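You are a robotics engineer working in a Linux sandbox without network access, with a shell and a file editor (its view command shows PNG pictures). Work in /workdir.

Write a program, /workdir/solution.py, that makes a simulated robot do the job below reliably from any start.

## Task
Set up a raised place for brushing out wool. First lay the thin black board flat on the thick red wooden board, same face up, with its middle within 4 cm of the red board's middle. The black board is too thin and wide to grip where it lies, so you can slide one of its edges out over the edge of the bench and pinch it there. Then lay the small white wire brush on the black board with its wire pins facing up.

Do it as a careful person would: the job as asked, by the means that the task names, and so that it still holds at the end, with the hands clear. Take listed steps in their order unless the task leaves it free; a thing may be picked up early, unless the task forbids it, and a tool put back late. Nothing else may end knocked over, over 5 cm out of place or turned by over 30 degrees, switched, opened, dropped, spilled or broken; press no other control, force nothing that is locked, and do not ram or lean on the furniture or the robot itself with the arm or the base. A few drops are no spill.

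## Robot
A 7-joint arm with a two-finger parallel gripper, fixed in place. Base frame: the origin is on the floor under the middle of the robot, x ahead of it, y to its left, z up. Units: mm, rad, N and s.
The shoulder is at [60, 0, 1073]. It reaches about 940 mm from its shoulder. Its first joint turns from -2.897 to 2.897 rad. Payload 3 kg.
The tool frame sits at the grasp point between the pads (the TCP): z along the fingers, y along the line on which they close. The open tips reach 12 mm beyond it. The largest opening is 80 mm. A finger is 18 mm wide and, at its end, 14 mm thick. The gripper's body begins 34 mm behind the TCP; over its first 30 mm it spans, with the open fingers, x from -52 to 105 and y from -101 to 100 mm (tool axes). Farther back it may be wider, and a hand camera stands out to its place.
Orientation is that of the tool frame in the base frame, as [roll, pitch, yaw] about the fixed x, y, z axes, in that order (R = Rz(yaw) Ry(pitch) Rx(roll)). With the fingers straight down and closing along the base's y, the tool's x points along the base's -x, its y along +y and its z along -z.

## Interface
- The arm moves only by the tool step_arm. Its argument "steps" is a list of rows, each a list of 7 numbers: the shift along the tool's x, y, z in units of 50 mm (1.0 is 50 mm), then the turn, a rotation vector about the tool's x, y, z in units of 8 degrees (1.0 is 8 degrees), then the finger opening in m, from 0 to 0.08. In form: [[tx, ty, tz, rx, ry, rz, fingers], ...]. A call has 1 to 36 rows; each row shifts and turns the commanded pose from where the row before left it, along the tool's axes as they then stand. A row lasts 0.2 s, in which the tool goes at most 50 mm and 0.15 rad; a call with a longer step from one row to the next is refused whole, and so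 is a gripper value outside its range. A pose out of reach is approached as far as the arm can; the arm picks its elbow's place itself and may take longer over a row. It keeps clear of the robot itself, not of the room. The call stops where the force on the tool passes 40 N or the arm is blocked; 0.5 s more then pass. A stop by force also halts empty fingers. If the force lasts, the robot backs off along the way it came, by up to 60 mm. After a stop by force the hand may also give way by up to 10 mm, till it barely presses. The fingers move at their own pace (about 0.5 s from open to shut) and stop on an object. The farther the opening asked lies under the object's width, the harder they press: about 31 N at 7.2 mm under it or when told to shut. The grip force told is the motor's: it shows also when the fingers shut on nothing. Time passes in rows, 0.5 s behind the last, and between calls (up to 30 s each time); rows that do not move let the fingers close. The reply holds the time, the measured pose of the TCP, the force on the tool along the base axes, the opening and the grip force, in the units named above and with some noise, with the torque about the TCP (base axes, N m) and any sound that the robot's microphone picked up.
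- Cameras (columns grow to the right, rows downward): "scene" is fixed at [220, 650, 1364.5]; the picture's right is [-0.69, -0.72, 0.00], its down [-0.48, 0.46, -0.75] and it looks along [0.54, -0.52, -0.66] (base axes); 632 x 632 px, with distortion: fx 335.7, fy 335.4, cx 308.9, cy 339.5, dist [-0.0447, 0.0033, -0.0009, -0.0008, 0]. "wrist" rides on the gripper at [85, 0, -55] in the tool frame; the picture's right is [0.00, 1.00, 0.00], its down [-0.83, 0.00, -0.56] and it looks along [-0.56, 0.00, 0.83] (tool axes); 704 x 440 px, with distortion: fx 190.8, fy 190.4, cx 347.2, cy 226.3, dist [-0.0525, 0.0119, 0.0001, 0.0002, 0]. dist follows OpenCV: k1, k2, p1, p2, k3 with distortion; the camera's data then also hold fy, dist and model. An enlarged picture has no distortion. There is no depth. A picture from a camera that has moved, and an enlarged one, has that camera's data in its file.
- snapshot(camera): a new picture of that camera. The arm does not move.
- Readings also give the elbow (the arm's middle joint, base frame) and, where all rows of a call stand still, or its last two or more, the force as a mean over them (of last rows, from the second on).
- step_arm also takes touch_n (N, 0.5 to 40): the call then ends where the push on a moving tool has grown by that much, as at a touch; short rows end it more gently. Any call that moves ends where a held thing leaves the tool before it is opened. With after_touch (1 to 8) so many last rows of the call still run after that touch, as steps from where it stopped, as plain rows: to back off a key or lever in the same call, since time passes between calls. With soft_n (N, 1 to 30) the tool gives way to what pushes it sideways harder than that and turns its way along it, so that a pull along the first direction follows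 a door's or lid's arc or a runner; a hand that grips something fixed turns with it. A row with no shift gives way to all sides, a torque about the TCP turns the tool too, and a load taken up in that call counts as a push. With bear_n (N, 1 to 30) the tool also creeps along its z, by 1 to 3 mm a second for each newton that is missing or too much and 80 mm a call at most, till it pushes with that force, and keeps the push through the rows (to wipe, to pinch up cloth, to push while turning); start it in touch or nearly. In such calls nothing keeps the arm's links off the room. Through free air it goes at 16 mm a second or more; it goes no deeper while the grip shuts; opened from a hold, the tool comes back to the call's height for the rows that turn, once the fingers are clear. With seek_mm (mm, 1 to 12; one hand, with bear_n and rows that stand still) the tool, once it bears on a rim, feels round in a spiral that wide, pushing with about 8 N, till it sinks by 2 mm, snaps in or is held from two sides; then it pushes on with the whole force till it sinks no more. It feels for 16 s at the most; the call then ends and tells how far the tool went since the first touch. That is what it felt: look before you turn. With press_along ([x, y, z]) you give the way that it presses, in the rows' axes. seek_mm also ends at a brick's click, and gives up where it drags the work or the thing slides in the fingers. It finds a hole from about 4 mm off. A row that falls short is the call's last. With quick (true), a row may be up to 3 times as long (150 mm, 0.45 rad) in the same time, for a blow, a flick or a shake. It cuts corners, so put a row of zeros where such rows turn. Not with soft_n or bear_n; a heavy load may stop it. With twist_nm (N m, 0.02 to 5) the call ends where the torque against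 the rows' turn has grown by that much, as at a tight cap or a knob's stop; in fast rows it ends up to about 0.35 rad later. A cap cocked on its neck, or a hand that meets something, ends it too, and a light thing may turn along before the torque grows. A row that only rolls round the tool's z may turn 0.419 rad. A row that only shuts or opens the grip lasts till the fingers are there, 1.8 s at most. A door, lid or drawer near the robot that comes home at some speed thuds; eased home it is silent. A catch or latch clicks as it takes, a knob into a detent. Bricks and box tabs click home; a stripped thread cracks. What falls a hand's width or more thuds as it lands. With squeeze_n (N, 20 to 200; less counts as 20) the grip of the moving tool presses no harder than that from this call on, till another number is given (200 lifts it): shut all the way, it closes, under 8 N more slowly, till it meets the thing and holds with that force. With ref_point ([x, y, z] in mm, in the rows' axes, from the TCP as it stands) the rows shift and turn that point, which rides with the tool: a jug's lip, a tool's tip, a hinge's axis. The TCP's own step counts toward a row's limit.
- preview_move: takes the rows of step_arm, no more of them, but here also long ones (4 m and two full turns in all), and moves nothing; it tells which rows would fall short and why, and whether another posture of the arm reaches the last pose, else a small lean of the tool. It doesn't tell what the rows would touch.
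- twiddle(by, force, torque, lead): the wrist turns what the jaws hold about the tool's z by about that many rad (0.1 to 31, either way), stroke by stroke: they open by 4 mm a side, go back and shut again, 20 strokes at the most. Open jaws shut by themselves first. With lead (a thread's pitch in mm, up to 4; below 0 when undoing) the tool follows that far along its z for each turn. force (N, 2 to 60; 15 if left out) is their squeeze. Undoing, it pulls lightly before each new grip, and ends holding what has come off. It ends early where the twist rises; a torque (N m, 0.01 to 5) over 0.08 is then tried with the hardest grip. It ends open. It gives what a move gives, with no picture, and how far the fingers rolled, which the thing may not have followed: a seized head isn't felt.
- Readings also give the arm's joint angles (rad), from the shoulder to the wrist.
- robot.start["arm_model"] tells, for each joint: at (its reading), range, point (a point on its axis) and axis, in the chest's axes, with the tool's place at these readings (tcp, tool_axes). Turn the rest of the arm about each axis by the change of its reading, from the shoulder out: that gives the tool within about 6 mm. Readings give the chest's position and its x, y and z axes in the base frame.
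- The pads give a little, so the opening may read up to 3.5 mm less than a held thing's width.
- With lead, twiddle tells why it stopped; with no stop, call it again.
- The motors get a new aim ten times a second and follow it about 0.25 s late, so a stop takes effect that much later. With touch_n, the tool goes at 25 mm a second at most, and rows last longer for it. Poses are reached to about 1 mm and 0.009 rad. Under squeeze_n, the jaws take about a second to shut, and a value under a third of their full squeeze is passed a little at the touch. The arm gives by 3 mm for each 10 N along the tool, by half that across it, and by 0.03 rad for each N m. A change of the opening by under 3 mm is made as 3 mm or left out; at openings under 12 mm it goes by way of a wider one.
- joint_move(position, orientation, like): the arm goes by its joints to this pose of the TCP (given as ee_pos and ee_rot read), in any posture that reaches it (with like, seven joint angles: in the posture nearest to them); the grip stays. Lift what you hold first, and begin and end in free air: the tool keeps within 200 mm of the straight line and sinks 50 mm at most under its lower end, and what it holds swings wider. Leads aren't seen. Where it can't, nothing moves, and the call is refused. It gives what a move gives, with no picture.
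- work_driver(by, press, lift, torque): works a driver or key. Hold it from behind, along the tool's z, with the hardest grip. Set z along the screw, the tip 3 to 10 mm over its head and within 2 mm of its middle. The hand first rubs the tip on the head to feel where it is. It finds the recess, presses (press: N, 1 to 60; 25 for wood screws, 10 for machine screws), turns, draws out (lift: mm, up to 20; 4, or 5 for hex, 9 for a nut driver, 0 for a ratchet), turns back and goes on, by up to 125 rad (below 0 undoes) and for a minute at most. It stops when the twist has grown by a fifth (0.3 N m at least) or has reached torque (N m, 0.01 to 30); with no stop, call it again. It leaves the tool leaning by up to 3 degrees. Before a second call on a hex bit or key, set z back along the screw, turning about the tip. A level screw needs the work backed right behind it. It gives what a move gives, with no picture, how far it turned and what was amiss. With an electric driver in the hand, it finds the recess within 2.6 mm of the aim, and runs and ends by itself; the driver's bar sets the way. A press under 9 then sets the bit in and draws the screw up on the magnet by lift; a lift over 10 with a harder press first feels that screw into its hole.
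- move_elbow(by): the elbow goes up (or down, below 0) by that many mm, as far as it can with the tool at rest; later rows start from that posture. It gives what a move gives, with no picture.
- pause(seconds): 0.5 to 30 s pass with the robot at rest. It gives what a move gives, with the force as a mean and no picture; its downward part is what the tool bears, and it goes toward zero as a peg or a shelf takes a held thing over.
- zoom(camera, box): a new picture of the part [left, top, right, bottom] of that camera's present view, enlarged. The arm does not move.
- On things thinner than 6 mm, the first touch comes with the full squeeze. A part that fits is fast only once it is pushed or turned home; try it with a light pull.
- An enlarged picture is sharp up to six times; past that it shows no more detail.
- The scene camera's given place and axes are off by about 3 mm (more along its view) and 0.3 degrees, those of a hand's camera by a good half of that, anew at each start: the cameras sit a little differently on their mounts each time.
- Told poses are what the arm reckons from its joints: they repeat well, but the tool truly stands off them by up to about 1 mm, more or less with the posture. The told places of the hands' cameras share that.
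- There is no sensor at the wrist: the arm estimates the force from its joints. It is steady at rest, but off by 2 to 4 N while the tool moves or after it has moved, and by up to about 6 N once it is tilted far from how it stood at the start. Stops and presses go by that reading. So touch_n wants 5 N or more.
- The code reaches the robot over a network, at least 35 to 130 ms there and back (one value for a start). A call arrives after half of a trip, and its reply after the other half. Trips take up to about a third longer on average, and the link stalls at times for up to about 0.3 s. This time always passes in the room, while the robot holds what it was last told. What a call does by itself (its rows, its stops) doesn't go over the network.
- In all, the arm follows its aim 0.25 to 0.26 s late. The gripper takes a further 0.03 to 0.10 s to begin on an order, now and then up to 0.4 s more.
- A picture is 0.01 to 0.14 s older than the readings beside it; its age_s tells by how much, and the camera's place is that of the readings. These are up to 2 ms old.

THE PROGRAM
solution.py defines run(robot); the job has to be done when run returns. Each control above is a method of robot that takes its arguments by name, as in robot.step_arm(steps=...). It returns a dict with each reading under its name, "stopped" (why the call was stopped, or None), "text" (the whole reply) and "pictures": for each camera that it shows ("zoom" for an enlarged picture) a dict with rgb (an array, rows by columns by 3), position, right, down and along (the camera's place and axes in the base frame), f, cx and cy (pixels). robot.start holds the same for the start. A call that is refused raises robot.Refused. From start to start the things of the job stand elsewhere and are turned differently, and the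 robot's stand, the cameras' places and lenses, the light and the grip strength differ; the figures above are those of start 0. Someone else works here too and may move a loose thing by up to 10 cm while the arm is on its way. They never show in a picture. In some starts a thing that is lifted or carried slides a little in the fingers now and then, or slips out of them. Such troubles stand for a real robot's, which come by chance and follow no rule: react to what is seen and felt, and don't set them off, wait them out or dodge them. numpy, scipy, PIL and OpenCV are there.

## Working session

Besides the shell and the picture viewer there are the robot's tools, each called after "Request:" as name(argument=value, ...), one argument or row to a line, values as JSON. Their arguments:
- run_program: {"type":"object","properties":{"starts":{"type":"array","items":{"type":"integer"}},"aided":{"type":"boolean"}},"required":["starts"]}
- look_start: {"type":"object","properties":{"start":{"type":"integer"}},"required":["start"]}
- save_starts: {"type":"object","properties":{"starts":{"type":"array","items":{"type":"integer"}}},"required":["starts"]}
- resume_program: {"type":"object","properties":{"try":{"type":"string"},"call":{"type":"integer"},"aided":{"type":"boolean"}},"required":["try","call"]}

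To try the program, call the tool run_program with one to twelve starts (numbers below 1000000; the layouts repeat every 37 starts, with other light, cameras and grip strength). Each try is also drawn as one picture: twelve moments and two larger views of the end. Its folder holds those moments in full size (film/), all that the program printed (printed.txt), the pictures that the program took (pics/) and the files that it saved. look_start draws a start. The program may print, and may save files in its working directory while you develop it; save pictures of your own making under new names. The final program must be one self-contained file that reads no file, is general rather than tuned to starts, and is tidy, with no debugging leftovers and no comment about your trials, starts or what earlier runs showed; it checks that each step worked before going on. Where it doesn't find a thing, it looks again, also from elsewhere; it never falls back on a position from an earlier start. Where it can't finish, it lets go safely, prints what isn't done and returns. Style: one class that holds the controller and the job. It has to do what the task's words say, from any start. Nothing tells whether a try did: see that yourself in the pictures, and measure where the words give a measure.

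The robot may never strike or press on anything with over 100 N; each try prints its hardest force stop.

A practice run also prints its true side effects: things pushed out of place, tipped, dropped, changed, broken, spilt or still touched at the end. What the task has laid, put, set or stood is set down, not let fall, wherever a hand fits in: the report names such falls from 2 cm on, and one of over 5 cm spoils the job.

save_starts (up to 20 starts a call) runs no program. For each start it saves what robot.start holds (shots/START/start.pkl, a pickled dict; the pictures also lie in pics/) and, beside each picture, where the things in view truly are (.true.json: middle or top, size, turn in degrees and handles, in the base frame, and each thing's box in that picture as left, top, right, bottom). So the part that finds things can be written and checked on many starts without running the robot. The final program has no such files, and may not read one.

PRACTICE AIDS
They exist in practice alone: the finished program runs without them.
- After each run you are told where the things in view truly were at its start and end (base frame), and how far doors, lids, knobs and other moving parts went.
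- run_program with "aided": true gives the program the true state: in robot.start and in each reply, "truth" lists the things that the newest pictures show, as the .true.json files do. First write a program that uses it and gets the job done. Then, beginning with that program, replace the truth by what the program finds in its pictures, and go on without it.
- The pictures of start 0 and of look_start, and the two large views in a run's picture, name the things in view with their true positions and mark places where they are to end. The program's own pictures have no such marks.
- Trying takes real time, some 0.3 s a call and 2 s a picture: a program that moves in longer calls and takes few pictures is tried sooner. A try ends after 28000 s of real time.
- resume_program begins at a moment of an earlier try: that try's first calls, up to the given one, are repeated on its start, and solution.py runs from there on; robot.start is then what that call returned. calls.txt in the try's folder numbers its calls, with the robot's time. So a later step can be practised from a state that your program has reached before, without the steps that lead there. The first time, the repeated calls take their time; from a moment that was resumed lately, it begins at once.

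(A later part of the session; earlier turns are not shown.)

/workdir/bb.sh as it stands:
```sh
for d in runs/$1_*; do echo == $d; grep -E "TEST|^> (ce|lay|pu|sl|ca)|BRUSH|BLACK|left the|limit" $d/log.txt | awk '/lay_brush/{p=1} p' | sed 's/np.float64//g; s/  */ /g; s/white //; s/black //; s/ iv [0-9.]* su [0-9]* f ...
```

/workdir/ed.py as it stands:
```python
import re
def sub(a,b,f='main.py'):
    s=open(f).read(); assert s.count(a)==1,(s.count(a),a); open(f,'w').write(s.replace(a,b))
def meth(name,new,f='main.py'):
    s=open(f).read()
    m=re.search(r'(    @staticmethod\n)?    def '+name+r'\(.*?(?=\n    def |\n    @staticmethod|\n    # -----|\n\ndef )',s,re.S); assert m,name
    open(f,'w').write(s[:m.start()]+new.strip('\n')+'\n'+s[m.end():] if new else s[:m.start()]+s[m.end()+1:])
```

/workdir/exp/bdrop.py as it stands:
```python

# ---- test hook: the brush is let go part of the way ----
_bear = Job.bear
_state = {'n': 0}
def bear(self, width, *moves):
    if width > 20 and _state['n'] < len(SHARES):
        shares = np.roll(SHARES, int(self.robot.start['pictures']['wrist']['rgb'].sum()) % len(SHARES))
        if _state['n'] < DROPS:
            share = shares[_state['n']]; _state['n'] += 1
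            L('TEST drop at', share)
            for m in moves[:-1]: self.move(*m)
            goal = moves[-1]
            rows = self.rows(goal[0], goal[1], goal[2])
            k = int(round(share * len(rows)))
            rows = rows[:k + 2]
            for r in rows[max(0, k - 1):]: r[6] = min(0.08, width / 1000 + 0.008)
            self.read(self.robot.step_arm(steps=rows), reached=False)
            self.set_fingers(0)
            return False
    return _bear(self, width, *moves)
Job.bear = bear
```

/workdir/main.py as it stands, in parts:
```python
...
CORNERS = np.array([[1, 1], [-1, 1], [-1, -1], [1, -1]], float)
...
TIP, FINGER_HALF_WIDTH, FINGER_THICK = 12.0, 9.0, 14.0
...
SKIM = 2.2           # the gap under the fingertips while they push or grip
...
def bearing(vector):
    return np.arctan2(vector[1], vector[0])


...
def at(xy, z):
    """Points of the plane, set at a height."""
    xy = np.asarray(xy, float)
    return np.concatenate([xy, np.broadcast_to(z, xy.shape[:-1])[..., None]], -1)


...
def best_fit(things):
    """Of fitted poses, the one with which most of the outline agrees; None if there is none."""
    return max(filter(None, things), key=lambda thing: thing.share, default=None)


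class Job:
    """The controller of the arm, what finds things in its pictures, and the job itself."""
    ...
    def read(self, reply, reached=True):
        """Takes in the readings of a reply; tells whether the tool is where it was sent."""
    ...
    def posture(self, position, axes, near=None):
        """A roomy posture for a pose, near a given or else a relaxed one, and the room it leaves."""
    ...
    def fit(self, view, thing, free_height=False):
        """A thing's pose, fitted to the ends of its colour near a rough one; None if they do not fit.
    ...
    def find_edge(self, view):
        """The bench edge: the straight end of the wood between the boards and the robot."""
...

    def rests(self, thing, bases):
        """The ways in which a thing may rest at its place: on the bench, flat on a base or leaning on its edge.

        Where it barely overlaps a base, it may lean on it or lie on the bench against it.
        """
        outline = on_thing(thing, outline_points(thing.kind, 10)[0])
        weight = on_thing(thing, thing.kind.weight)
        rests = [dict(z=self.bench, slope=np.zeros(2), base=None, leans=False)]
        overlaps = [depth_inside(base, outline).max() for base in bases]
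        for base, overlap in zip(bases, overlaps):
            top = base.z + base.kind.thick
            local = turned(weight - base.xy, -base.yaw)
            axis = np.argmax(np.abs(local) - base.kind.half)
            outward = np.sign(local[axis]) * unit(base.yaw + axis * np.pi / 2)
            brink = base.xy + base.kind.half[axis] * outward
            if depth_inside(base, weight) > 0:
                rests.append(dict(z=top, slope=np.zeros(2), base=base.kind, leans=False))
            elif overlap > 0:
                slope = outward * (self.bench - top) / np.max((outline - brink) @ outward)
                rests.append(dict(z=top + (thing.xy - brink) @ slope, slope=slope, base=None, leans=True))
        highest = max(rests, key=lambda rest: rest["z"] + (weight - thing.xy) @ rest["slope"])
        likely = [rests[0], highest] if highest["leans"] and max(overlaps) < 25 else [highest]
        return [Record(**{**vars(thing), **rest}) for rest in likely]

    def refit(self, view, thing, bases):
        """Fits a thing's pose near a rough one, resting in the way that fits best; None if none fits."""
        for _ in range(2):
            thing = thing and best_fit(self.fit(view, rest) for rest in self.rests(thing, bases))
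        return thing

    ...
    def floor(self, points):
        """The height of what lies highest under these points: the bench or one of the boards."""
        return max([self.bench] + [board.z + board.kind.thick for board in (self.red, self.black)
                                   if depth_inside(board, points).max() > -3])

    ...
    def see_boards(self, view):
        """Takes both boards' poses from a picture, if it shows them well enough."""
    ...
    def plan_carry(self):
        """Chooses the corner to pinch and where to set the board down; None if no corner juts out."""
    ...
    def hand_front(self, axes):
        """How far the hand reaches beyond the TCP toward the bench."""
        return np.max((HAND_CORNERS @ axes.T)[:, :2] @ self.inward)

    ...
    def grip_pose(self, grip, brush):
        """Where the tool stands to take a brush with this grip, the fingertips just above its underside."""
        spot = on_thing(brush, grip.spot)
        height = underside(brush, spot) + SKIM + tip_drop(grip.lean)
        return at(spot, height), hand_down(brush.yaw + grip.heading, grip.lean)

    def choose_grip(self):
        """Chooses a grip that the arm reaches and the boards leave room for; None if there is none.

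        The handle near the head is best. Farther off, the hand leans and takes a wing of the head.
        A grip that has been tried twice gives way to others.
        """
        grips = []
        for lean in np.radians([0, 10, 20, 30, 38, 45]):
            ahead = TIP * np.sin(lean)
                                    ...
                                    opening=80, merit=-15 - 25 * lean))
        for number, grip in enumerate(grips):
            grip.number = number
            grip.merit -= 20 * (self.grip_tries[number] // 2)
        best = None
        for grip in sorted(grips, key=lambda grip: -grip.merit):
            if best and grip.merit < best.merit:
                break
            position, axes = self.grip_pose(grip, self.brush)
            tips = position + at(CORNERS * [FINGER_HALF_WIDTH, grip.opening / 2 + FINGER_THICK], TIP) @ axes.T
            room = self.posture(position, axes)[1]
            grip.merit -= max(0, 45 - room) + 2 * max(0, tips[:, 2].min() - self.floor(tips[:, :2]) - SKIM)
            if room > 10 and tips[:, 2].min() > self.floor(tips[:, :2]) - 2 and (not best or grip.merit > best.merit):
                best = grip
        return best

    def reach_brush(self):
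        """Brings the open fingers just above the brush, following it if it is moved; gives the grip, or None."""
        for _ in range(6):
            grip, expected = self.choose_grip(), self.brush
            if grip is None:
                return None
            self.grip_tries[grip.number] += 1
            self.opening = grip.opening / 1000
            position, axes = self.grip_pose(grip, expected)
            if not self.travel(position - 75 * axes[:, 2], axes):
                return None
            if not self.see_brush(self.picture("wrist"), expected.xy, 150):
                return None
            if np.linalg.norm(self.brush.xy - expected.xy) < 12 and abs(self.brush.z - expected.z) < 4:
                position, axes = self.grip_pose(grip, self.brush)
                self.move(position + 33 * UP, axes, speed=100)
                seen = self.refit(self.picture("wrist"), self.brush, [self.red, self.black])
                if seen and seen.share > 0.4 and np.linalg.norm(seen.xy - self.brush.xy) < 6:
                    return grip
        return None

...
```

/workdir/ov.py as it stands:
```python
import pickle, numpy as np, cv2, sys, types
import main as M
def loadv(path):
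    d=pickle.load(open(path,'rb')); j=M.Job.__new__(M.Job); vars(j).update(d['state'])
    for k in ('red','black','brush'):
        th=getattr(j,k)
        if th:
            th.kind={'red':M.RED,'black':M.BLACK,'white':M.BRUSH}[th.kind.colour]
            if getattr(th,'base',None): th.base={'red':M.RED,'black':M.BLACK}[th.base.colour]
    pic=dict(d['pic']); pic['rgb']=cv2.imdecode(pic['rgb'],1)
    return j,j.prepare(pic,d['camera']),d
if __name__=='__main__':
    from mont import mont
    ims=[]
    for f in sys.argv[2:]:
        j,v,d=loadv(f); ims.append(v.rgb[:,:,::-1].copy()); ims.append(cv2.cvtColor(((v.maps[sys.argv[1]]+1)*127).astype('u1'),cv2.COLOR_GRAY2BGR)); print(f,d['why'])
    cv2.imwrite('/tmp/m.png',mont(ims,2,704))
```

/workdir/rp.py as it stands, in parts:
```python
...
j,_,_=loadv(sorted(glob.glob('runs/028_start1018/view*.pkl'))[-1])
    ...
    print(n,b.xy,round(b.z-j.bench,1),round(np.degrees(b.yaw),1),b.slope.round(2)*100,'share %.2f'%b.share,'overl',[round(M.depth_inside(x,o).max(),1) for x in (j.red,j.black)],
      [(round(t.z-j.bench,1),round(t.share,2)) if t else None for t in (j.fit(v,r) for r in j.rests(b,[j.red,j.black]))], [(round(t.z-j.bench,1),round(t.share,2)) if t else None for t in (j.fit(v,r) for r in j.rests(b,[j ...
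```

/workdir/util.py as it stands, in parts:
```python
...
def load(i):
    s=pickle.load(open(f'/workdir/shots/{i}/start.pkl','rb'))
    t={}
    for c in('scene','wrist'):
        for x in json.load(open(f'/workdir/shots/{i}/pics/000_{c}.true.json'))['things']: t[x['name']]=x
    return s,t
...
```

```bash
cd /workdir && cp main.py main_v9.py && python3 ev2.py '00[89]_*' '01[0-7]_*' '02[058]_*' > /tmp/before.txt; python3 - <<'E'
from ed import sub, meth
sub("def rests(self, thing, bases):","def rests(self, thing, bases, slack):")
sub("Where it barely overlaps a base, it may lean on it or lie on the bench against it.","Where it overlaps a base by less than the slack, it may lean on it or lie on the bench against it.")
sub("max(overlaps) < 25 else","max(overlaps) < slack else")
sub('''        for _ in range(2):
            thing = thing and best_fit(self.fit(view, rest) for rest in self.rests(thing, bases))''','''        for slack in (25, 8):
            thing = thing and best_fit(self.fit(view, rest) for rest in self.rests(thing, bases, slack))''')
sub('''    def choose_grip(self):''','''    def tip_gap(self, grip):
        """The gap that a grip of the brush leaves between the fingertips and what lies under them."""
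        position, axes = self.grip_pose(grip, self.brush)
        tips = position + at(CORNERS * [FINGER_HALF_WIDTH, grip.opening / 2 + FINGER_THICK], TIP) @ axes.T
        return tips[:, 2].min() - self.floor(tips[:, :2])

    def choose_grip(self):''')
sub('''            position, axes = self.grip_pose(grip, self.brush)
            tips = position + at(CORNERS * [FINGER_HALF_WIDTH, grip.opening / 2 + FINGER_THICK], TIP) @ axes.T
            room = self.posture(position, axes)[1]
            grip.merit -= max(0, 45 - room) + 2 * max(0, tips[:, 2].min() - self.floor(tips[:, :2]) - SKIM)
            if room > 10 and tips[:, 2].min() > self.floor(tips[:, :2]) - 2 and (not best or grip.merit > best.merit):
''','''            room, gap = self.posture(*self.grip_pose(grip, self.brush))[1], self.tip_gap(grip)
            grip.merit -= max(0, 45 - room) + 2 * max(0, gap - SKIM)
            if room > 10 and gap > -2 and (not best or grip.merit > best.merit):
''')
sub("< 12 and abs(self.brush.z - expected.z) < 4:","< 12 and self.tip_gap(grip) > -2:")
s=open('rp.py').read().replace("[j.red,j.black]))]","[j.red,j.black],25))]").replace("j.rests(b,[j.red])","j.rests(b,[j.red],25)"); open('rp.py','w').write(s)
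E
python3 rp.py | cut -c1-70; python3 ev2.py '00[89]_*' '01[0-7]_*' '02[058]_*' > /tmp/after.txt; wc -l /tmp/before.txt /tmp/after.txt; diff /tmp/before.txt /tmp/after.txt; grep -v NONE /tmp/after.txt | grep -v "^black" | head -30
```

```text
True [386.2 344.5] [388.3 344.5]
87 [588.3 322.4] 13.2 300.4 [-14. -14.] share 0.63 overl [np.float64(1
91 [590.4 326.2] 12.1 305.6 [-14. -14.] share 0.76 overl [np.float64(1
96 [585.2 327.7] 12.1 303.7 [-14. -14.] share 0.71 overl [np.float64(1
100 [590.1 326.9] 12.1 305.4 [-14. -14.] share 0.75 overl [np.float64(
105 [587.6 325.2] 12.0 303.1 [-14. -14.] share 0.61 overl [np.float64(
110 [586.8 330.6] 12.1 305.8 [-14. -14.] share 0.91 overl [np.float64(
115 [591. 332.] 11.2 309.0 [-14. -14.] share 0.74 overl [np.float64(12
117 [592.4 332.5] 11.1 310.1 [-14. -14.] share 0.61 overl [np.float64(
  50 /tmp/before.txt
  51 /tmp/after.txt
 101 total
3c3
< brush-b 012_start61/view12.pkl e3 z-7 yaw-2.3 sh0.69 leans False tilt 12
---
> brush-b 012_start61/view12.pkl e8 z4 yaw-2.5 sh0.64 leans True tilt 12
40a41
> brush-b 020_start9/view10.pkl e10 z13 yaw4.2 sh0.63 leans True tilt 0
42,43c43,44
< brush-b 025_start1/view16.pkl e4 z-8 yaw-1.7 sh0.70 leans False tilt 14
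< hover-lo 025_start1/view19.pkl e5 z-8 yaw-0.8 sh0.77 leans False tilt 14
---
> brush-b 025_start1/view16.pkl e9 z4 yaw-4.9 sh0.66 leans True tilt 14
> hover-lo 025_start1/view19.pkl e3 z6 yaw-1.6 sh0.73 leans True tilt 14
brush-b 010_start0/view18.pkl e5 z4 yaw-3.1 sh0.81 leans True tilt 17
brush-b 012_start61/view12.pkl e8 z4 yaw-2.5 sh0.64 leans True tilt 12
brush-b 013_start72/view16.pkl e8 z4 yaw-3.5 sh0.73 leans True tilt 13
hover-hi 014_start73/view10.pkl e19 z0 yaw-2.3 sh1.00 leans False tilt 0
brush-b 020_start9/view10.pkl e10 z13 yaw4.2 sh0.63 leans True tilt 0
brush-b 025_start1/view16.pkl e9 z4 yaw-4.9 sh0.66 leans True tilt 14
hover-lo 025_start1/view19.pkl e3 z6 yaw-1.6 sh0.73 leans True tilt 14
brush 025_start3/view16.pkl e2 z-6 yaw-1.0 sh0.70 leans False tilt 10
hover-hi 025_start3/view17.pkl e2 z-6 yaw-1.0 sh0.78 leans False tilt 10
hover-lo 025_start3/view18.pkl e2 z-6 yaw-0.8 sh0.60 leans False tilt 10
brush-b 025_start7/view15.pkl e6 z5 yaw-3.2 sh0.79 leans True tilt 15
brush-b 025_start8/view12.pkl e5 z5 yaw-4.5 sh0.66 leans True tilt 17
926
```

```bash
cd /workdir && python3 - <<'E'
from ed import sub, meth
sub("Where it overlaps a base by less than the slack, it may lean on it or lie on the bench against it.","Where it overlaps the lowest base by less than the slack, it may lean or lie on the bench against it.")
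sub("max(overlaps) < slack else","overlaps[0] < slack else")
E
python3 ev2.py '00[89]_*' '01[0-7]_*' '02[058]_*' > /tmp/after2.txt; diff /tmp/after.txt /tmp/after2.txt; awk 'length>120{print FILENAME": "FNR}' main.py; (cat main.py dbg.py exp/bdrop.py; echo "SHARES=[0.22,0.3,0.35,0.27,0.4,0.18,0.25]; DROPS=3") > solution.py
```

```text
41d40
< brush-b 020_start9/view10.pkl e10 z13 yaw4.2 sh0.63 leans True tilt 0
```

Request:
run_program(
  starts=[10,11,12,14,22],
  aided=true,
)

```text
start 10: the program ran to its end; ended at 187 s after 110 calls; force stops 1, the hardest at 51 N; side effects: none; picture: runs/029_start10/film.png
truly, at the start (base frame, mm): black sorting board middle [594.0, 99.0, 803.0], turned -45.0 degrees; red wooden board middle [389.0, 347.0, 809.0], turned 45.0 degrees; wire slicker brush middle [703.0, 329.0, 812.0], turned 45.0 degrees; cross-tip screwdriver middle [444.0, 530.0, 813.0], turned -41.0 degrees
truly, at the end (base frame, mm): black sorting board middle [392.0, 349.0, 821.0], turned -45.0 degrees; red wooden board middle [389.0, 347.0, 809.0], turned 45.0 degrees; wire slicker brush middle [398.0, 356.0, 837.0], turned 44.0 degrees; cross-tip screwdriver middle [444.0, 530.0, 813.0], turned -41.0 degrees; thin gap gauge middle [483.0, 582.0, 807.0], turned -48.0 degrees; hand brush middle [527.0, 711.0, 839.0], turned -39.0 degrees; wool scale tare button middle [282.0, 705.0, 819.0], slid to -0.0 (shut 0.0, open 2.0)
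truly, parts that move: wool scale tare button slides from 0 (shut) to 2 (open) mm: -0 at the start, -0 to -0 on the way, -0 at the end; small drum turns from 0 (shut) to 360 (open) degrees: 0 at the start, 0 to 0 on the way, 0 at the end; tool drawer slides from 0 (shut) to 300 (open) mm: 0 at the start, 0 to 0 on the way, 0 at the end; card drawer slides from 0 (shut) to 300 (open) mm: 0 at the start, 0 to 0 on the way, 0 at the end; pulley side bearing block slides from -2 (shut) to 4 (open) mm: 0.1 at the start, 0.1 to 0.1 on the way, 0.1 at the end; pulley side front block screw turns from 0 (shut) to 360 (open) degrees: -0 at the start, -0 to -0 on the way, -0 at the end
Done.

start 11: the program ran to its end; ended at 188 s after 120 calls; force stops 0; side effects: none; picture: runs/029_start11/film.png
truly, at the start (base frame, mm): black sorting board middle [488.0, 134.0, 803.0], turned -45.0 degrees; red wooden board middle [283.0, 382.0, 809.0], turned 45.0 degrees; wire slicker brush middle [598.0, 364.0, 812.0], turned 45.0 degrees; cross-tip screwdriver middle [338.0, 565.0, 813.0], turned -41.0 degrees; thin gap gauge middle [377.0, 617.0, 807.0], turned -48.0 degrees; wool scale tare button middle [176.0, 740.0, 819.0], slid to -0.0 (shut 0.0, open 2.0); tool drawer middle [241.0, 509.0, 695.0], slid to 0.0 (shut 0.0, open 300.0); hand brush middle [421.0, 746.0, 839.0], turned -39.0 degrees; wool scale middle [191.0, 841.0, 809.0], turned -41.0 degrees
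truly, at the end (base frame, mm): black sorting board middle [283.0, 383.0, 821.0], turned -45.0 degrees; red wooden board middle [283.0, 382.0, 809.0], turned 45.0 degrees; wire slicker brush middle [285.0, 386.0, 837.0], turned 43.0 degrees; cross-tip screwdriver middle [338.0, 565.0, 813.0], turned -41.0 degrees; thin gap gauge middle [377.0, 617.0, 807.0], turned -48.0 degrees; tool drawer middle [241.0, 509.0, 695.0], slid to 0.0 (shut 0.0, open 300.0); hand brush middle [421.0, 746.0, 839.0], turned -39.0 degrees; wool scale tare button middle [176.0, 740.0, 819.0], slid to -0.0 (shut 0.0, open 2.0)
truly, parts that move: wool scale tare button slides from 0 (shut) to 2 (open) mm: -0 at the start, -0 to -0 on the way, -0 at the end; tool drawer slides from 0 (shut) to 300 (open) mm: 0 at the start, 0 to 0 on the way, 0 at the end; card drawer slides from 0 (shut) to 300 (open) mm: 0 at the start, 0 to 0 on the way, 0 at the end; small drum turns from 0 (shut) to 360 (open) degrees: 0 at the start, 0 to 0 on the way, 0 at the end; wing drawer slides from 0 (shut) to 300 (open) mm: 0 at the start, 0 to 0 on the way, 0 at the end; pulley side front block screw turns from 0 (shut) to 360 (open) degrees: -0 at the start, -0 to -0 on the way, -0 at the end; pulley side bearing block slides from -2 (shut) to 4 (open) mm: 0.1 at the start, 0.1 to 0.1 on the way, 0.1 at the end; pulley side rear block screw turns from 0 (shut) to 360 (open) degrees: -0 at the start, -0 to -0 on the way, -0 at the end
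Done.

start 12: the program ran to its end; ended at 174 s after 104 calls; force stops 0; side effects: none; picture: runs/029_start12/film.png
truly, at the start (base frame, mm): black sorting board middle [665.0, 170.0, 803.0], turned -45.0 degrees; red wooden board middle [459.0, 417.0, 809.0], turned 45.0 degrees; wire slicker brush middle [774.0, 400.0, 812.0], turned 45.0 degrees
truly, at the end (base frame, mm): black sorting board middle [451.0, 414.0, 821.0], turned -48.0 degrees; red wooden board middle [459.0, 417.0, 809.0], turned 45.0 degrees; wire slicker brush middle [451.0, 417.0, 837.0], turned 43.0 degrees; cross-tip screwdriver middle [515.0, 600.0, 813.0], turned -41.0 degrees; thin gap gauge middle [553.0, 653.0, 807.0], turned -48.0 degrees; hand brush middle [597.0, 781.0, 839.0], turned -39.0 degrees; wool scale tare button middle [352.0, 776.0, 819.0], slid to -0.0 (shut 0.0, open 2.0)
truly, parts that move: tool drawer slides from 0 (shut) to 300 (open) mm: 0 at the start, 0 to 0 on the way, 0 at the end; wool scale tare button slides from 0 (shut) to 2 (open) mm: -0 at the start, -0 to -0 on the way, -0 at the end; small drum turns from 0 (shut) to 360 (open) degrees: 0 at the start, 0 to 0 on the way, 0 at the end; pulley side front block screw turns from 0 (shut) to 360 (open) degrees: -0 at the start, -0 to -0 on the way, -0 at the end; card drawer slides from 0 (shut) to 300 (open) mm: 0 at the start, 0 to 0 on the way, 0 at the end; pulley side rear cap screw turns from 0 (shut) to 360 (open) degrees: -0 at the start, -0 to -0 on the way, -0 at the end; pulley side bearing block slides from -2 (shut) to 4 (open) mm: 0.1 at the start, 0.1 to 0.1 on the way, 0.1 at the end
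Done.

start 14: the program ran to its end; ended at 192 s after 114 calls; force stops 0; side effects: none; picture: runs/029_start14/film.png
truly, at the start (base frame, mm): black sorting board middle [594.0, 241.0, 803.0], turned -45.0 degrees; red wooden board middle [389.0, 488.0, 809.0], turned 45.0 degrees; wire slicker brush middle [703.0, 471.0, 812.0], turned 45.0 degrees; cross-tip screwdriver middle [444.0, 671.0, 813.0], turned -41.0 degrees; tool drawer middle [347.0, 616.0, 695.0], slid to 0.0 (shut 0.0, open 300.0); thin gap gauge middle [483.0, 724.0, 807.0], turned -48.0 degrees; wool scale tare button middle [282.0, 847.0, 819.0], slid to -0.0 (shut 0.0, open 2.0)
truly, at the end (base frame, mm): black sorting board middle [380.0, 484.0, 821.0], turned -47.0 degrees; red wooden board middle [389.0, 488.0, 809.0], turned 45.0 degrees; wire slicker brush middle [380.0, 482.0, 837.0], turned 42.0 degrees; cross-tip screwdriver middle [444.0, 671.0, 813.0], turned -41.0 degrees; thin gap gauge middle [483.0, 724.0, 807.0], turned -48.0 degrees; tool drawer middle [347.0, 616.0, 695.0], slid to 0.0 (shut 0.0, open 300.0); hand brush middle [527.0, 852.0, 839.0], turned -39.0 degrees; wool scale tare button middle [282.0, 847.0, 819.0], slid to -0.0 (shut 0.0, open 2.0)
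truly, parts that move: tool drawer slides from 0 (shut) to 300 (open) mm: 0 at the start, 0 to 0 on the way, 0 at the end; wool scale tare button slides from 0 (shut) to 2 (open) mm: -0 at the start, -0 to -0 on the way, -0 at the end; card drawer slides from 0 (shut) to 300 (open) mm: 0 at the start, 0 to 0 on the way, 0 at the end; small drum turns from 0 (shut) to 360 (open) degrees: 0 at the start, 0 to 0 on the way, 0 at the end; pulley side rear cap screw turns from 0 (shut) to 360 (open) degrees: -0 at the start, -0 to -0 on the way, -0 at the end; pulley side bearing block slides from -2 (shut) to 4 (open) mm: 0.1 at the start, 0.1 to 0.1 on the way, 0.1 at the end; pulley side front cap screw turns from 0 (shut) to 360 (open) degrees: -0 at the start, -0 to -0 on the way, -0 at the end; pulley side front block screw turns from 0 (shut) to 360 (open) degrees: -0 at the start, -0 to -0 on the way, -0 at the end
Done.

start 22: the program ran to its end; ended at 201 s after 124 calls; force stops 0; side effects: none; picture: runs/029_start22/film.png
truly, at the start (base frame, mm): black sorting board middle [665.0, 170.0, 803.0], turned -45.0 degrees; red wooden board middle [459.0, 417.0, 809.0], turned 45.0 degrees; wire slicker brush middle [774.0, 400.0, 812.0], turned 45.0 degrees
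truly, at the end (base frame, mm): black sorting board middle [460.0, 418.0, 821.0], turned -45.0 degrees; red wooden board middle [459.0, 417.0, 809.0], turned 45.0 degrees; wire slicker brush middle [467.0, 413.0, 837.0], turned 47.0 degrees; cross-tip screwdriver middle [517.0, 601.0, 813.0], turned -36.0 degrees; thin gap gauge middle [553.0, 653.0, 807.0], turned -48.0 degrees; tool drawer middle [417.0, 545.0, 695.0], slid to 0.0 (shut 0.0, open 300.0); hand brush middle [597.0, 781.0, 839.0], turned -39.0 degrees; wool scale tare button middle [352.0, 776.0, 819.0], slid to -0.0 (shut 0.0, open 2.0)
truly, parts that move: tool drawer slides from 0 (shut) to 300 (open) mm: 0 at the start, 0 to 0 on the way, 0 at the end; card drawer slides from 0 (shut) to 300 (open) mm: 0 at the start, 0 to 0 on the way, 0 at the end; small drum turns from 0 (shut) to 360 (open) degrees: 0 at the start, 0 to 0 on the way, 0 at the end; wing drawer slides from 0 (shut) to 300 (open) mm: 0 at the start, 0 to 0 on the way, 0 at the end; wool scale tare button slides from 0 (shut) to 2 (open) mm: -0 at the start, -0 to -0 on the way, -0 at the end; pulley side rear cap screw turns from 0 (shut) to 360 (open) degrees: -0 at the start, -0 to -0 on the way, -0 at the end; pulley side front block screw turns from 0 (shut) to 360 (open) degrees: -0 at the start, -0 to -0 on the way, -0 at the end; pulley side bearing block slides from -2 (shut) to 4 (open) mm: 0.1 at the start, 0.1 to 0.1 on the way, 0.1 at the end
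Done.
```

```bash
cd /workdir && grep -v "< fit" runs/029_start10/log.txt | grep -B12 -A8 "passed its limit" | sed 's/np.float64//g; s/  */ /g; s/q\[[^]]*\]//' | cut -c1-170; sh bb.sh 029 40 | grep -v "BLACK\|lay_brush" | cut -c1-100 | awk '/TEST|==/{print; n=0; next} {n++; if(n<=2) print}' | head -60
```

```text
 BLACK black [347.9 442. 800.4] yaw 135.4 sh 0.95 iv 1.00 ERR [-2.8 5. 0.4] 0.4 tilt 0 miss 326.2
 < plan_carry {'merit': 39.87, 'margin': 42.45, 'side': 1.0, 'pick': array([603.8, -77. , 803.9]), 'put': array([372.1, 157.6, 821.4]), 'posture': array([-0.9, 1. , 0.4, 
> carry
 15 joint t26.0 [513.4 327.6 980.3] F[-0.5, 1.6, 2.8] gap 79.9/0.0  
 16 step_ t27.6 [513.4 327.7 803.3] F[-0.2, 0.7, 2.3] gap 44.0/0.1  
 17 step_ t29.4 [481.3 373. 804.8] F[0.2, 2.2, 2.9] gap 44.0/0.1  
 18 step_ t30.9 [481.3 372.9 803.9] F[0.5, 1.7, 3.5] gap 5.9/28.5  HELD [350.7 437. 803. ] y-45.0 tilt0 [800.0, 807.0]
 19 step_ t32.5 [481.2 372.7 839.1] F[0.3, 2.5, -0.1] gap 5.9/28.7  HELD [350.7 437. 837. ] y-45.0 tilt1 [833.0, 842.0]
 20 step_ t33.9 [481.7 375.5 838.9] F[-0.7, 2.5, 0.8] gap 5.9/27.5  HELD [363.5 461. 838. ] y-54.0 tilt0 [834.0, 842.0]
 21 step_ t41.1 [151.8 376.3 839.6] F[-0.5, 2.1, 1.5] gap 5.9/27.7  HELD [ 33.9 462.4 839. ] y-54.0 tilt0 [835.0, 843.0]
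 22 step_ t43.7 [152.5 376.7 821.3] F[0.0, 1.7, 5.5] gap 5.9/27.9  HELD [ 35.4 462.4 822. ] y-54.0 tilt0 [818.0, 825.0]
 < lower_to True
 23 step_ t45.5 [152.9 376.9 829.7] F[0.0, 2.7, 1.5] gap 29.2/0.0  stopped in row 1: the force on the tool passed its limit at 
 24 step_ t46.9 [222.6 365. 829.2] F[-0.2, 2.4, 3.2] gap 44.3/0.0  
 25 step_ t49.3 [542.8 327.4 829.1] F[-0.7, 3.5, 2.8] gap 44.3/0.1  
 26 step_ t50.7 [512.9 326.8 979.6] F[0.3, 1.2, 2.2] gap 44.3/0.1  
 27 joint t53.9 [ 190.2 544.3 1009.8] F[0.9, 0.7, 0.2] gap 44.3/0.0  
 28 snapshot {'camera': 'wrist'}
 view 6 look_at_boards
 < see_boards True
 RED red [ 31.9 523.6 800.4] yaw 134.8 sh 1.00 iv 0.92 ERR [2.2 3.1 0.4] -0.2 tilt 0
== runs/029_start10
 BRUSH [266.6 728.9 800.4] yaw 315.1 sh 1.00 iv 1.00 ERR [ 2.2 -0.8 0.9] 0.1 tilt 0
TEST drop at 0.35
 BRUSH [204.1 679.5 800.4] yaw 315.4 sh 0.82 iv 0.64 ERR [2.6 2.8 0.9] -0.6 tilt 0
 BRUSH [203.8 681. 800.4] yaw 315.3 sh 0.89 iv 1.00 ERR [2.3 4.3 0.9] -0.7 tilt 0
TEST drop at 0.27
 BRUSH [193.2 669.7 810.4] yaw 311.4 sh 0.75 iv 0.68 LEANS ERR [3. 0.1 3.9] -3.6 tilt 11
 BRUSH [191.8 672.3 810. ] yaw 313.2 sh 0.96 iv 1.00 LEANS ERR [1.6 2.7 3.5] -1.8 tilt 11
TEST drop at 0.4
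 BRUSH [151.7 669. 810.2] yaw 329.8 sh 0.81 iv 0.63 LEANS ERR [1.8 4.4 0.7] 0.8 tilt 16
 BRUSH [153.3 667.8 810.7] yaw 327.3 sh 0.96 iv 1.00 LEANS ERR [3.4 3.1 1.2] -1.7 tilt 16
== runs/029_start11
 BRUSH [163.8 681. 800.2] yaw 314.9 sh 1.00 iv 1.00 ERR [-1.6 0.8 0.7] -0.1 tilt 0
TEST drop at 0.18
 BRUSH [130.3 650. 800.2] yaw 315.2 sh 0.88 iv 1.00 ERR [-0.5 0.2 0.7] 0.2 tilt 0
 BRUSH [129.4 650.6 800.2] yaw 315.3 sh 1.00 iv 1.00 ERR [-1.4 0.7 0.7] 0.3 tilt 0
TEST drop at 0.25
 BRUSH [103.4 627.1 800.2] yaw 314.3 sh 0.95 iv 0.64 ERR [1.5 2. 0.7] -0.7 tilt 0
 BRUSH [101.5 625.3 800.2] yaw 314.5 sh 1.00 iv 1.00 ERR [-0.3 0.2 0.7] -0.5 tilt 0
TEST drop at 0.22
 BRUSH [ 91.6 618.1 809.7] yaw 314.5 sh 0.69 iv 0.67 LEANS ERR [ 3.2 -0.6 2.2] -3.5 tilt 12
 BRUSH [ 87.2 616.6 809.7] yaw 316.5 sh 1.00 iv 1.00 LEANS ERR [-1.2 -2.1 2.2] -1.5 tilt 12
== runs/029_start12
 BRUSH [264.8 831.6 800.3] yaw 315.1 sh 1.00 iv 1.00 ERR [0.4 1.4 0.8] 0.1 tilt 0
TEST drop at 0.3
 BRUSH [216.9 783.4 800.3] yaw 315.5 sh 0.81 iv 0.62 ERR [-0.8 -4.3 0.8] -0.5 tilt 0
 BRUSH [217.5 786.6 800.3] yaw 315.0 sh 1.00 iv 1.00 ERR [-0.3 -1.1 0.8] -1.0 tilt 0
TEST drop at 0.35
 BRUSH [162.9 745.8 812.1] yaw 317.1 sh 0.76 iv 0.79 LEANS ERR [-0.4 -5.8 3.6] -3.9 tilt 15
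 BRUSH [162.7 752.9 810.7] yaw 320.7 sh 0.92 iv 1.00 LEANS ERR [-0.7 1.3 2.2] -0.3 tilt 15
TEST drop at 0.27
 BRUSH [148. 764.5 808.5] yaw 329.0 sh 0.97 iv 1.00 LEANS ERR [-0.5 -3.4 1. ] -2.0 tilt 13
 BRUSH [147.9 762.9 808.7] yaw 328.4 sh 0.82 iv 1.00 LEANS ERR [-0.6 -5. 1.2] -2.6 tilt 13
== runs/029_start14
 BRUSH [214. 832.5 800.4] yaw 313.9 sh 0.94 iv 1.00 ERR [-3.8 -1.8 0.9] -0.1 tilt 0
 BRUSH [239.4 837.1 800.4] yaw 314.1 sh 0.97 iv 1.00 ERR [-1. 1.3 0.9] 0.1 tilt 0
TEST drop at 0.3
 BRUSH [175. 787.8 800.4] yaw 315.8 sh 1.00 iv 0.67 ERR [ 2.5 -2.8 0.9] -0.2 tilt 0
 BRUSH [175.8 788.5 800.4] yaw 315.5 sh 0.95 iv 1.00 ERR [ 3.3 -2.1 0.9] -0.5 tilt 0
TEST drop at 0.35
 BRUSH [ 96.9 747.7 812.2] yaw 312.5 sh 0.81 iv 0.79 LEANS ERR [ 3.5 -6.1 3.7] -3.5 tilt 14
 BRUSH [ 94.8 746. 812.6] yaw 312.2 sh 0.72 iv 1.00 LEANS ERR [ 1.5 -7.7 4.1] -3.8 tilt 14
TEST drop at 0.27
 BRUSH [ 82.8 752.6 810.9] yaw 318.8 sh 0.84 iv 0.77 LEANS ERR [ 3.6 -5.4 2.4] -2.2 tilt 14
 BRUSH [ 79.3 758.5 810. ] yaw 321.2 sh 0.92 iv 1.00 LEANS ERR [0.1 0.4 1.5] 0.2 tilt 14
== runs/029_start22
 BRUSH [264.2 825.9 800.1] yaw 315.0 sh 0.92 iv 1.00 ERR [-0.2 -4.3 0.6] -0.0 tilt 0
 BRUSH [196.7 860.6 800.1] yaw 315.2 sh 0.98 iv 1.00 ERR [-0.6 -5.6 0.6] 0.2 tilt 0
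TEST drop at 0.25
 BRUSH [168.6 819.9 800.1] yaw 315.1 sh 0.96 iv 1.00 ERR [3.8 1.8 0.6] -0.9 tilt 0
 BRUSH [169.6 815.5 800.1] yaw 315.6 sh 0.87 iv 1.00 ERR [ 4.8 -2.6 0.6] -0.4 tilt 0
TEST drop at 0.22
 BRUSH [154.6 796.7 800.1] yaw 313.7 sh 0.88 iv 1.00 ERR [4. 1.3 0.6] -0.3 tilt 0
 BRUSH [155.5 792.3 800.1] yaw 314.3 sh 0.92 iv 1.00 ERR [ 4.9 -3.2 0.6] 0.3 tilt 0
TEST drop at 0.3
 BRUSH [125.1 770.5 800.1] yaw 303.4 sh 0.90 iv 0.86 ERR [ 4.2 3.3 -3.4] -0.6 tilt 5
 BRUSH [113.7 770.3 800.1] yaw 303.5 sh 0.66 iv 0.87 ERR [-7.2 3. -3.4] -0.5 tilt 5
```

```bash
cd /workdir && cat > edge.py <<'E'
import glob, pickle, numpy as np, cv2, main as M
from ov import loadv
from multiprocessing import Pool
N=np.array([1,1])/2**.5
def one(dr):
    for f in sorted(glob.glob(dr+'/view*.pkl')):
        d=pickle.load(open(f,'rb'))
        if d['why']=='look_at_boards' and d['state'].get('bench_felt'):
            j,v,d=loadv(f); t=d['truth']; red=np.array(t['red']['centre'][:2]); true=red@N-130
            def e(): return [round(float(j.edge-(red-130*N+s*np.array([N[0],-N[1]]))@j.inward),1) for s in (120,450)]
            before=e(); j.see_boards(v); ok=j.find_edge(v)
            rel=(j.red.xy-red)@N; blk=(j.black.xy-t['black']['centre'][:2])@N
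            return dr[5:],before,e() if ok else [np.nan]*2,round(rel,1),round(blk,1)
if __name__=='__main__':
    with Pool() as p: res=[r for r in p.map(one,[d for a in ('01[0-6]','02[2589]') for d in sorted(glob.glob('runs/'+a+'_*'))]) if r]
    a=np.array([r[1]+r[2]+[r[3],r[4]] for r in res]); print(len(a)); print(np.nanpercentile(a,[0,5,50,95,100],axis=0).round(1), np.isnan(a).sum(0))
    for r in sorted(res,key=lambda r:-r[1][0])[:8]: print(r)
E
python3 edge.py; grep -m3 -E "edge|< fit" runs/029_start10/log.txt | cut -c1-200; grep -m1 "  edge" runs/029_start10/log.txt
```

```text
71
[[-4.7 -5.5 -4.5 -4.9 -5.  -5.4]
 [-2.4 -2.8 -3.4 -3.3 -4.  -4. ]
 [ 0.3  0.6  0.3  0.9 -0.8 -0.4]
 [ 4.   4.4  4.1  4.9  2.2  3.4]
 [ 5.9  6.8  5.6  6.4  3.3  5. ]] [0 0 0 0 0 0]
('029_start10', [5.9, 6.8], [5.6, 6.4], np.float64(3.3), np.float64(5.0))
('012_start63', [4.3, 3.4], [2.1, 1.7], np.float64(2.3), np.float64(0.7))
('011_start38', [4.2, 3.7], [4.3, 4.2], np.float64(2.7), np.float64(3.4))
('025_start5', [4.2, 5.2], [3.8, 5.1], np.float64(1.8), np.float64(3.5))
('011_start45', [3.8, 5.6], [2.7, 4.4], np.float64(1.1), np.float64(2.6))
('011_start39', [3.7, 3.5], [4.6, 5.6], np.float64(2.9), np.float64(4.2))
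('011_start53', [3.7, 4.9], [4.2, 5.5], np.float64(1.7), np.float64(3.1))
('013_start71', [3.3, 3.9], [4.0, 4.7], np.float64(1.1), np.float64(3.3))
  < fit red [ 27.  518.8 807.2] yaw 135.0 sh 0.97 iv 1.00 ERR [-2.7 -1.7  7.2] 0.0 tilt 0
  < fit red [ 30.5 524.2 799.2] yaw 135.0 sh 1.00 iv 1.00 ERR [ 0.8  3.7 -0.8] 0.0 tilt 0
  < fit black [345.1 495.2 799.2] yaw 135.1 sh 0.86 iv 0.99 ERR [-5.   5.1 -0.8] 0.1 tilt 0
    edge 395.9 45.16 red-edge -1.8
```

```bash
cd /workdir && python3 - <<'E'
from ed import sub, meth
sub("OVERHANG = 46.0 ","OVERHANG = 50.0 ")
sub("self.hand_front(pick_axes) > self.edge - 5:","self.hand_front(pick_axes) > self.edge - 7:")
sub("self.edge - 7 - self.hand_front(put_axes)","self.edge - 13 - self.hand_front(put_axes)")
sub("merit = min(margin, 42)","merit = min(margin, 36)")
E
cat > plans.py <<'E'
import glob, pickle, numpy as np, cv2, main as M, main_v9 as O
from ov import loadv
from multiprocessing import Pool
def one(dr):
    for f in sorted(glob.glob(dr+'/view*.pkl')):
        d=pickle.load(open(f,'rb'))
        if d['why']=='look_at_boards' and d['state'].get('bench_felt'):
            j,v,d=loadv(f); j.see_boards(v); old=O.Job.plan_carry(j); j.black.xy=j.black.xy-4*j.inward; new=j.plan_carry()
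            def s(p): return p and (round(p.merit),round(p.margin),p.side,round(np.degrees(M.bearing(p.pick_axes[:,2]))-45),round(np.degrees(M.bearing(p.put_axes[:,2]))-45))
            return dr[5:],s(old),s(new)
if __name__=='__main__':
    with Pool() as p: res=[r for r in p.map(one,[d for a in ('01[0-4]','02[2589]') for d in sorted(glob.glob('runs/'+a+'_*'))]) if r]
    print(len(res))
    for r in res:
        if not r[2] or r[1][2:]!=r[2][2:] or abs(r[1][0]-r[2][0]-6)>3: print(r)
E
python3 plans.py
```

```text
multiprocessing.pool.RemoteTraceback: 
"""
Traceback (most recent call last):
  File "/workdir/plans.py", line 8, in one
    j,v,d=loadv(f); j.see_boards(v); old=O.Job.plan_carry(j); j.black.xy=j.black.xy-4*j.inward; new=j.plan_carry()
                                         ~~~~~~~~~~~~~~~~^^^
  File "/workdir/main_v9.py", line 753, in plan_carry
    plan.posture, room = self.room_along([(plan.pick, plan.pick_axes)] + path)
                         ~~~~~~~~~~~~~~~^^^^^^^^^^^^^^^^^^^^^^^^^^^^^^^^^^^^^^
  File "/workdir/main.py", line 338, in room_along
    first, least = self.posture(*poses[0])
                   ~~~~~~~~~~~~^^^^^^^^^^^
  File "/workdir/main.py", line 332, in posture
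    room = self.room(found)
  File "/workdir/main.py", line 314, in room
    camera = np.linalg.norm(balls - self.scene_camera, axis=-1) - 30 - BALL_RADIUS
                                    ^^^^^^^^^^^^^^^^^
AttributeError: 'Job' object has no attribute 'scene_camera'
"""

The above exception was the direct cause of the following exception:

Traceback (most recent call last):
  File "/workdir/plans.py", line 12, in <module>
    with Pool() as p: res=[r for r in p.map(one,[d for a in ('01[0-4]','02[2589]') for d in sorted(glob.glob('runs/'+a+'_*'))]) if r]
                                      ~~~~~^^^^^^^^^^^^^^^^^^^^^^^^^^^^^^^^^^^^^^^^^^^^^^^^^^^^^^^^^^^^^^^^^^^^^^^^^^^^^^^^^^^^
AttributeError: 'Job' object has no attribute 'scene_camera'
```

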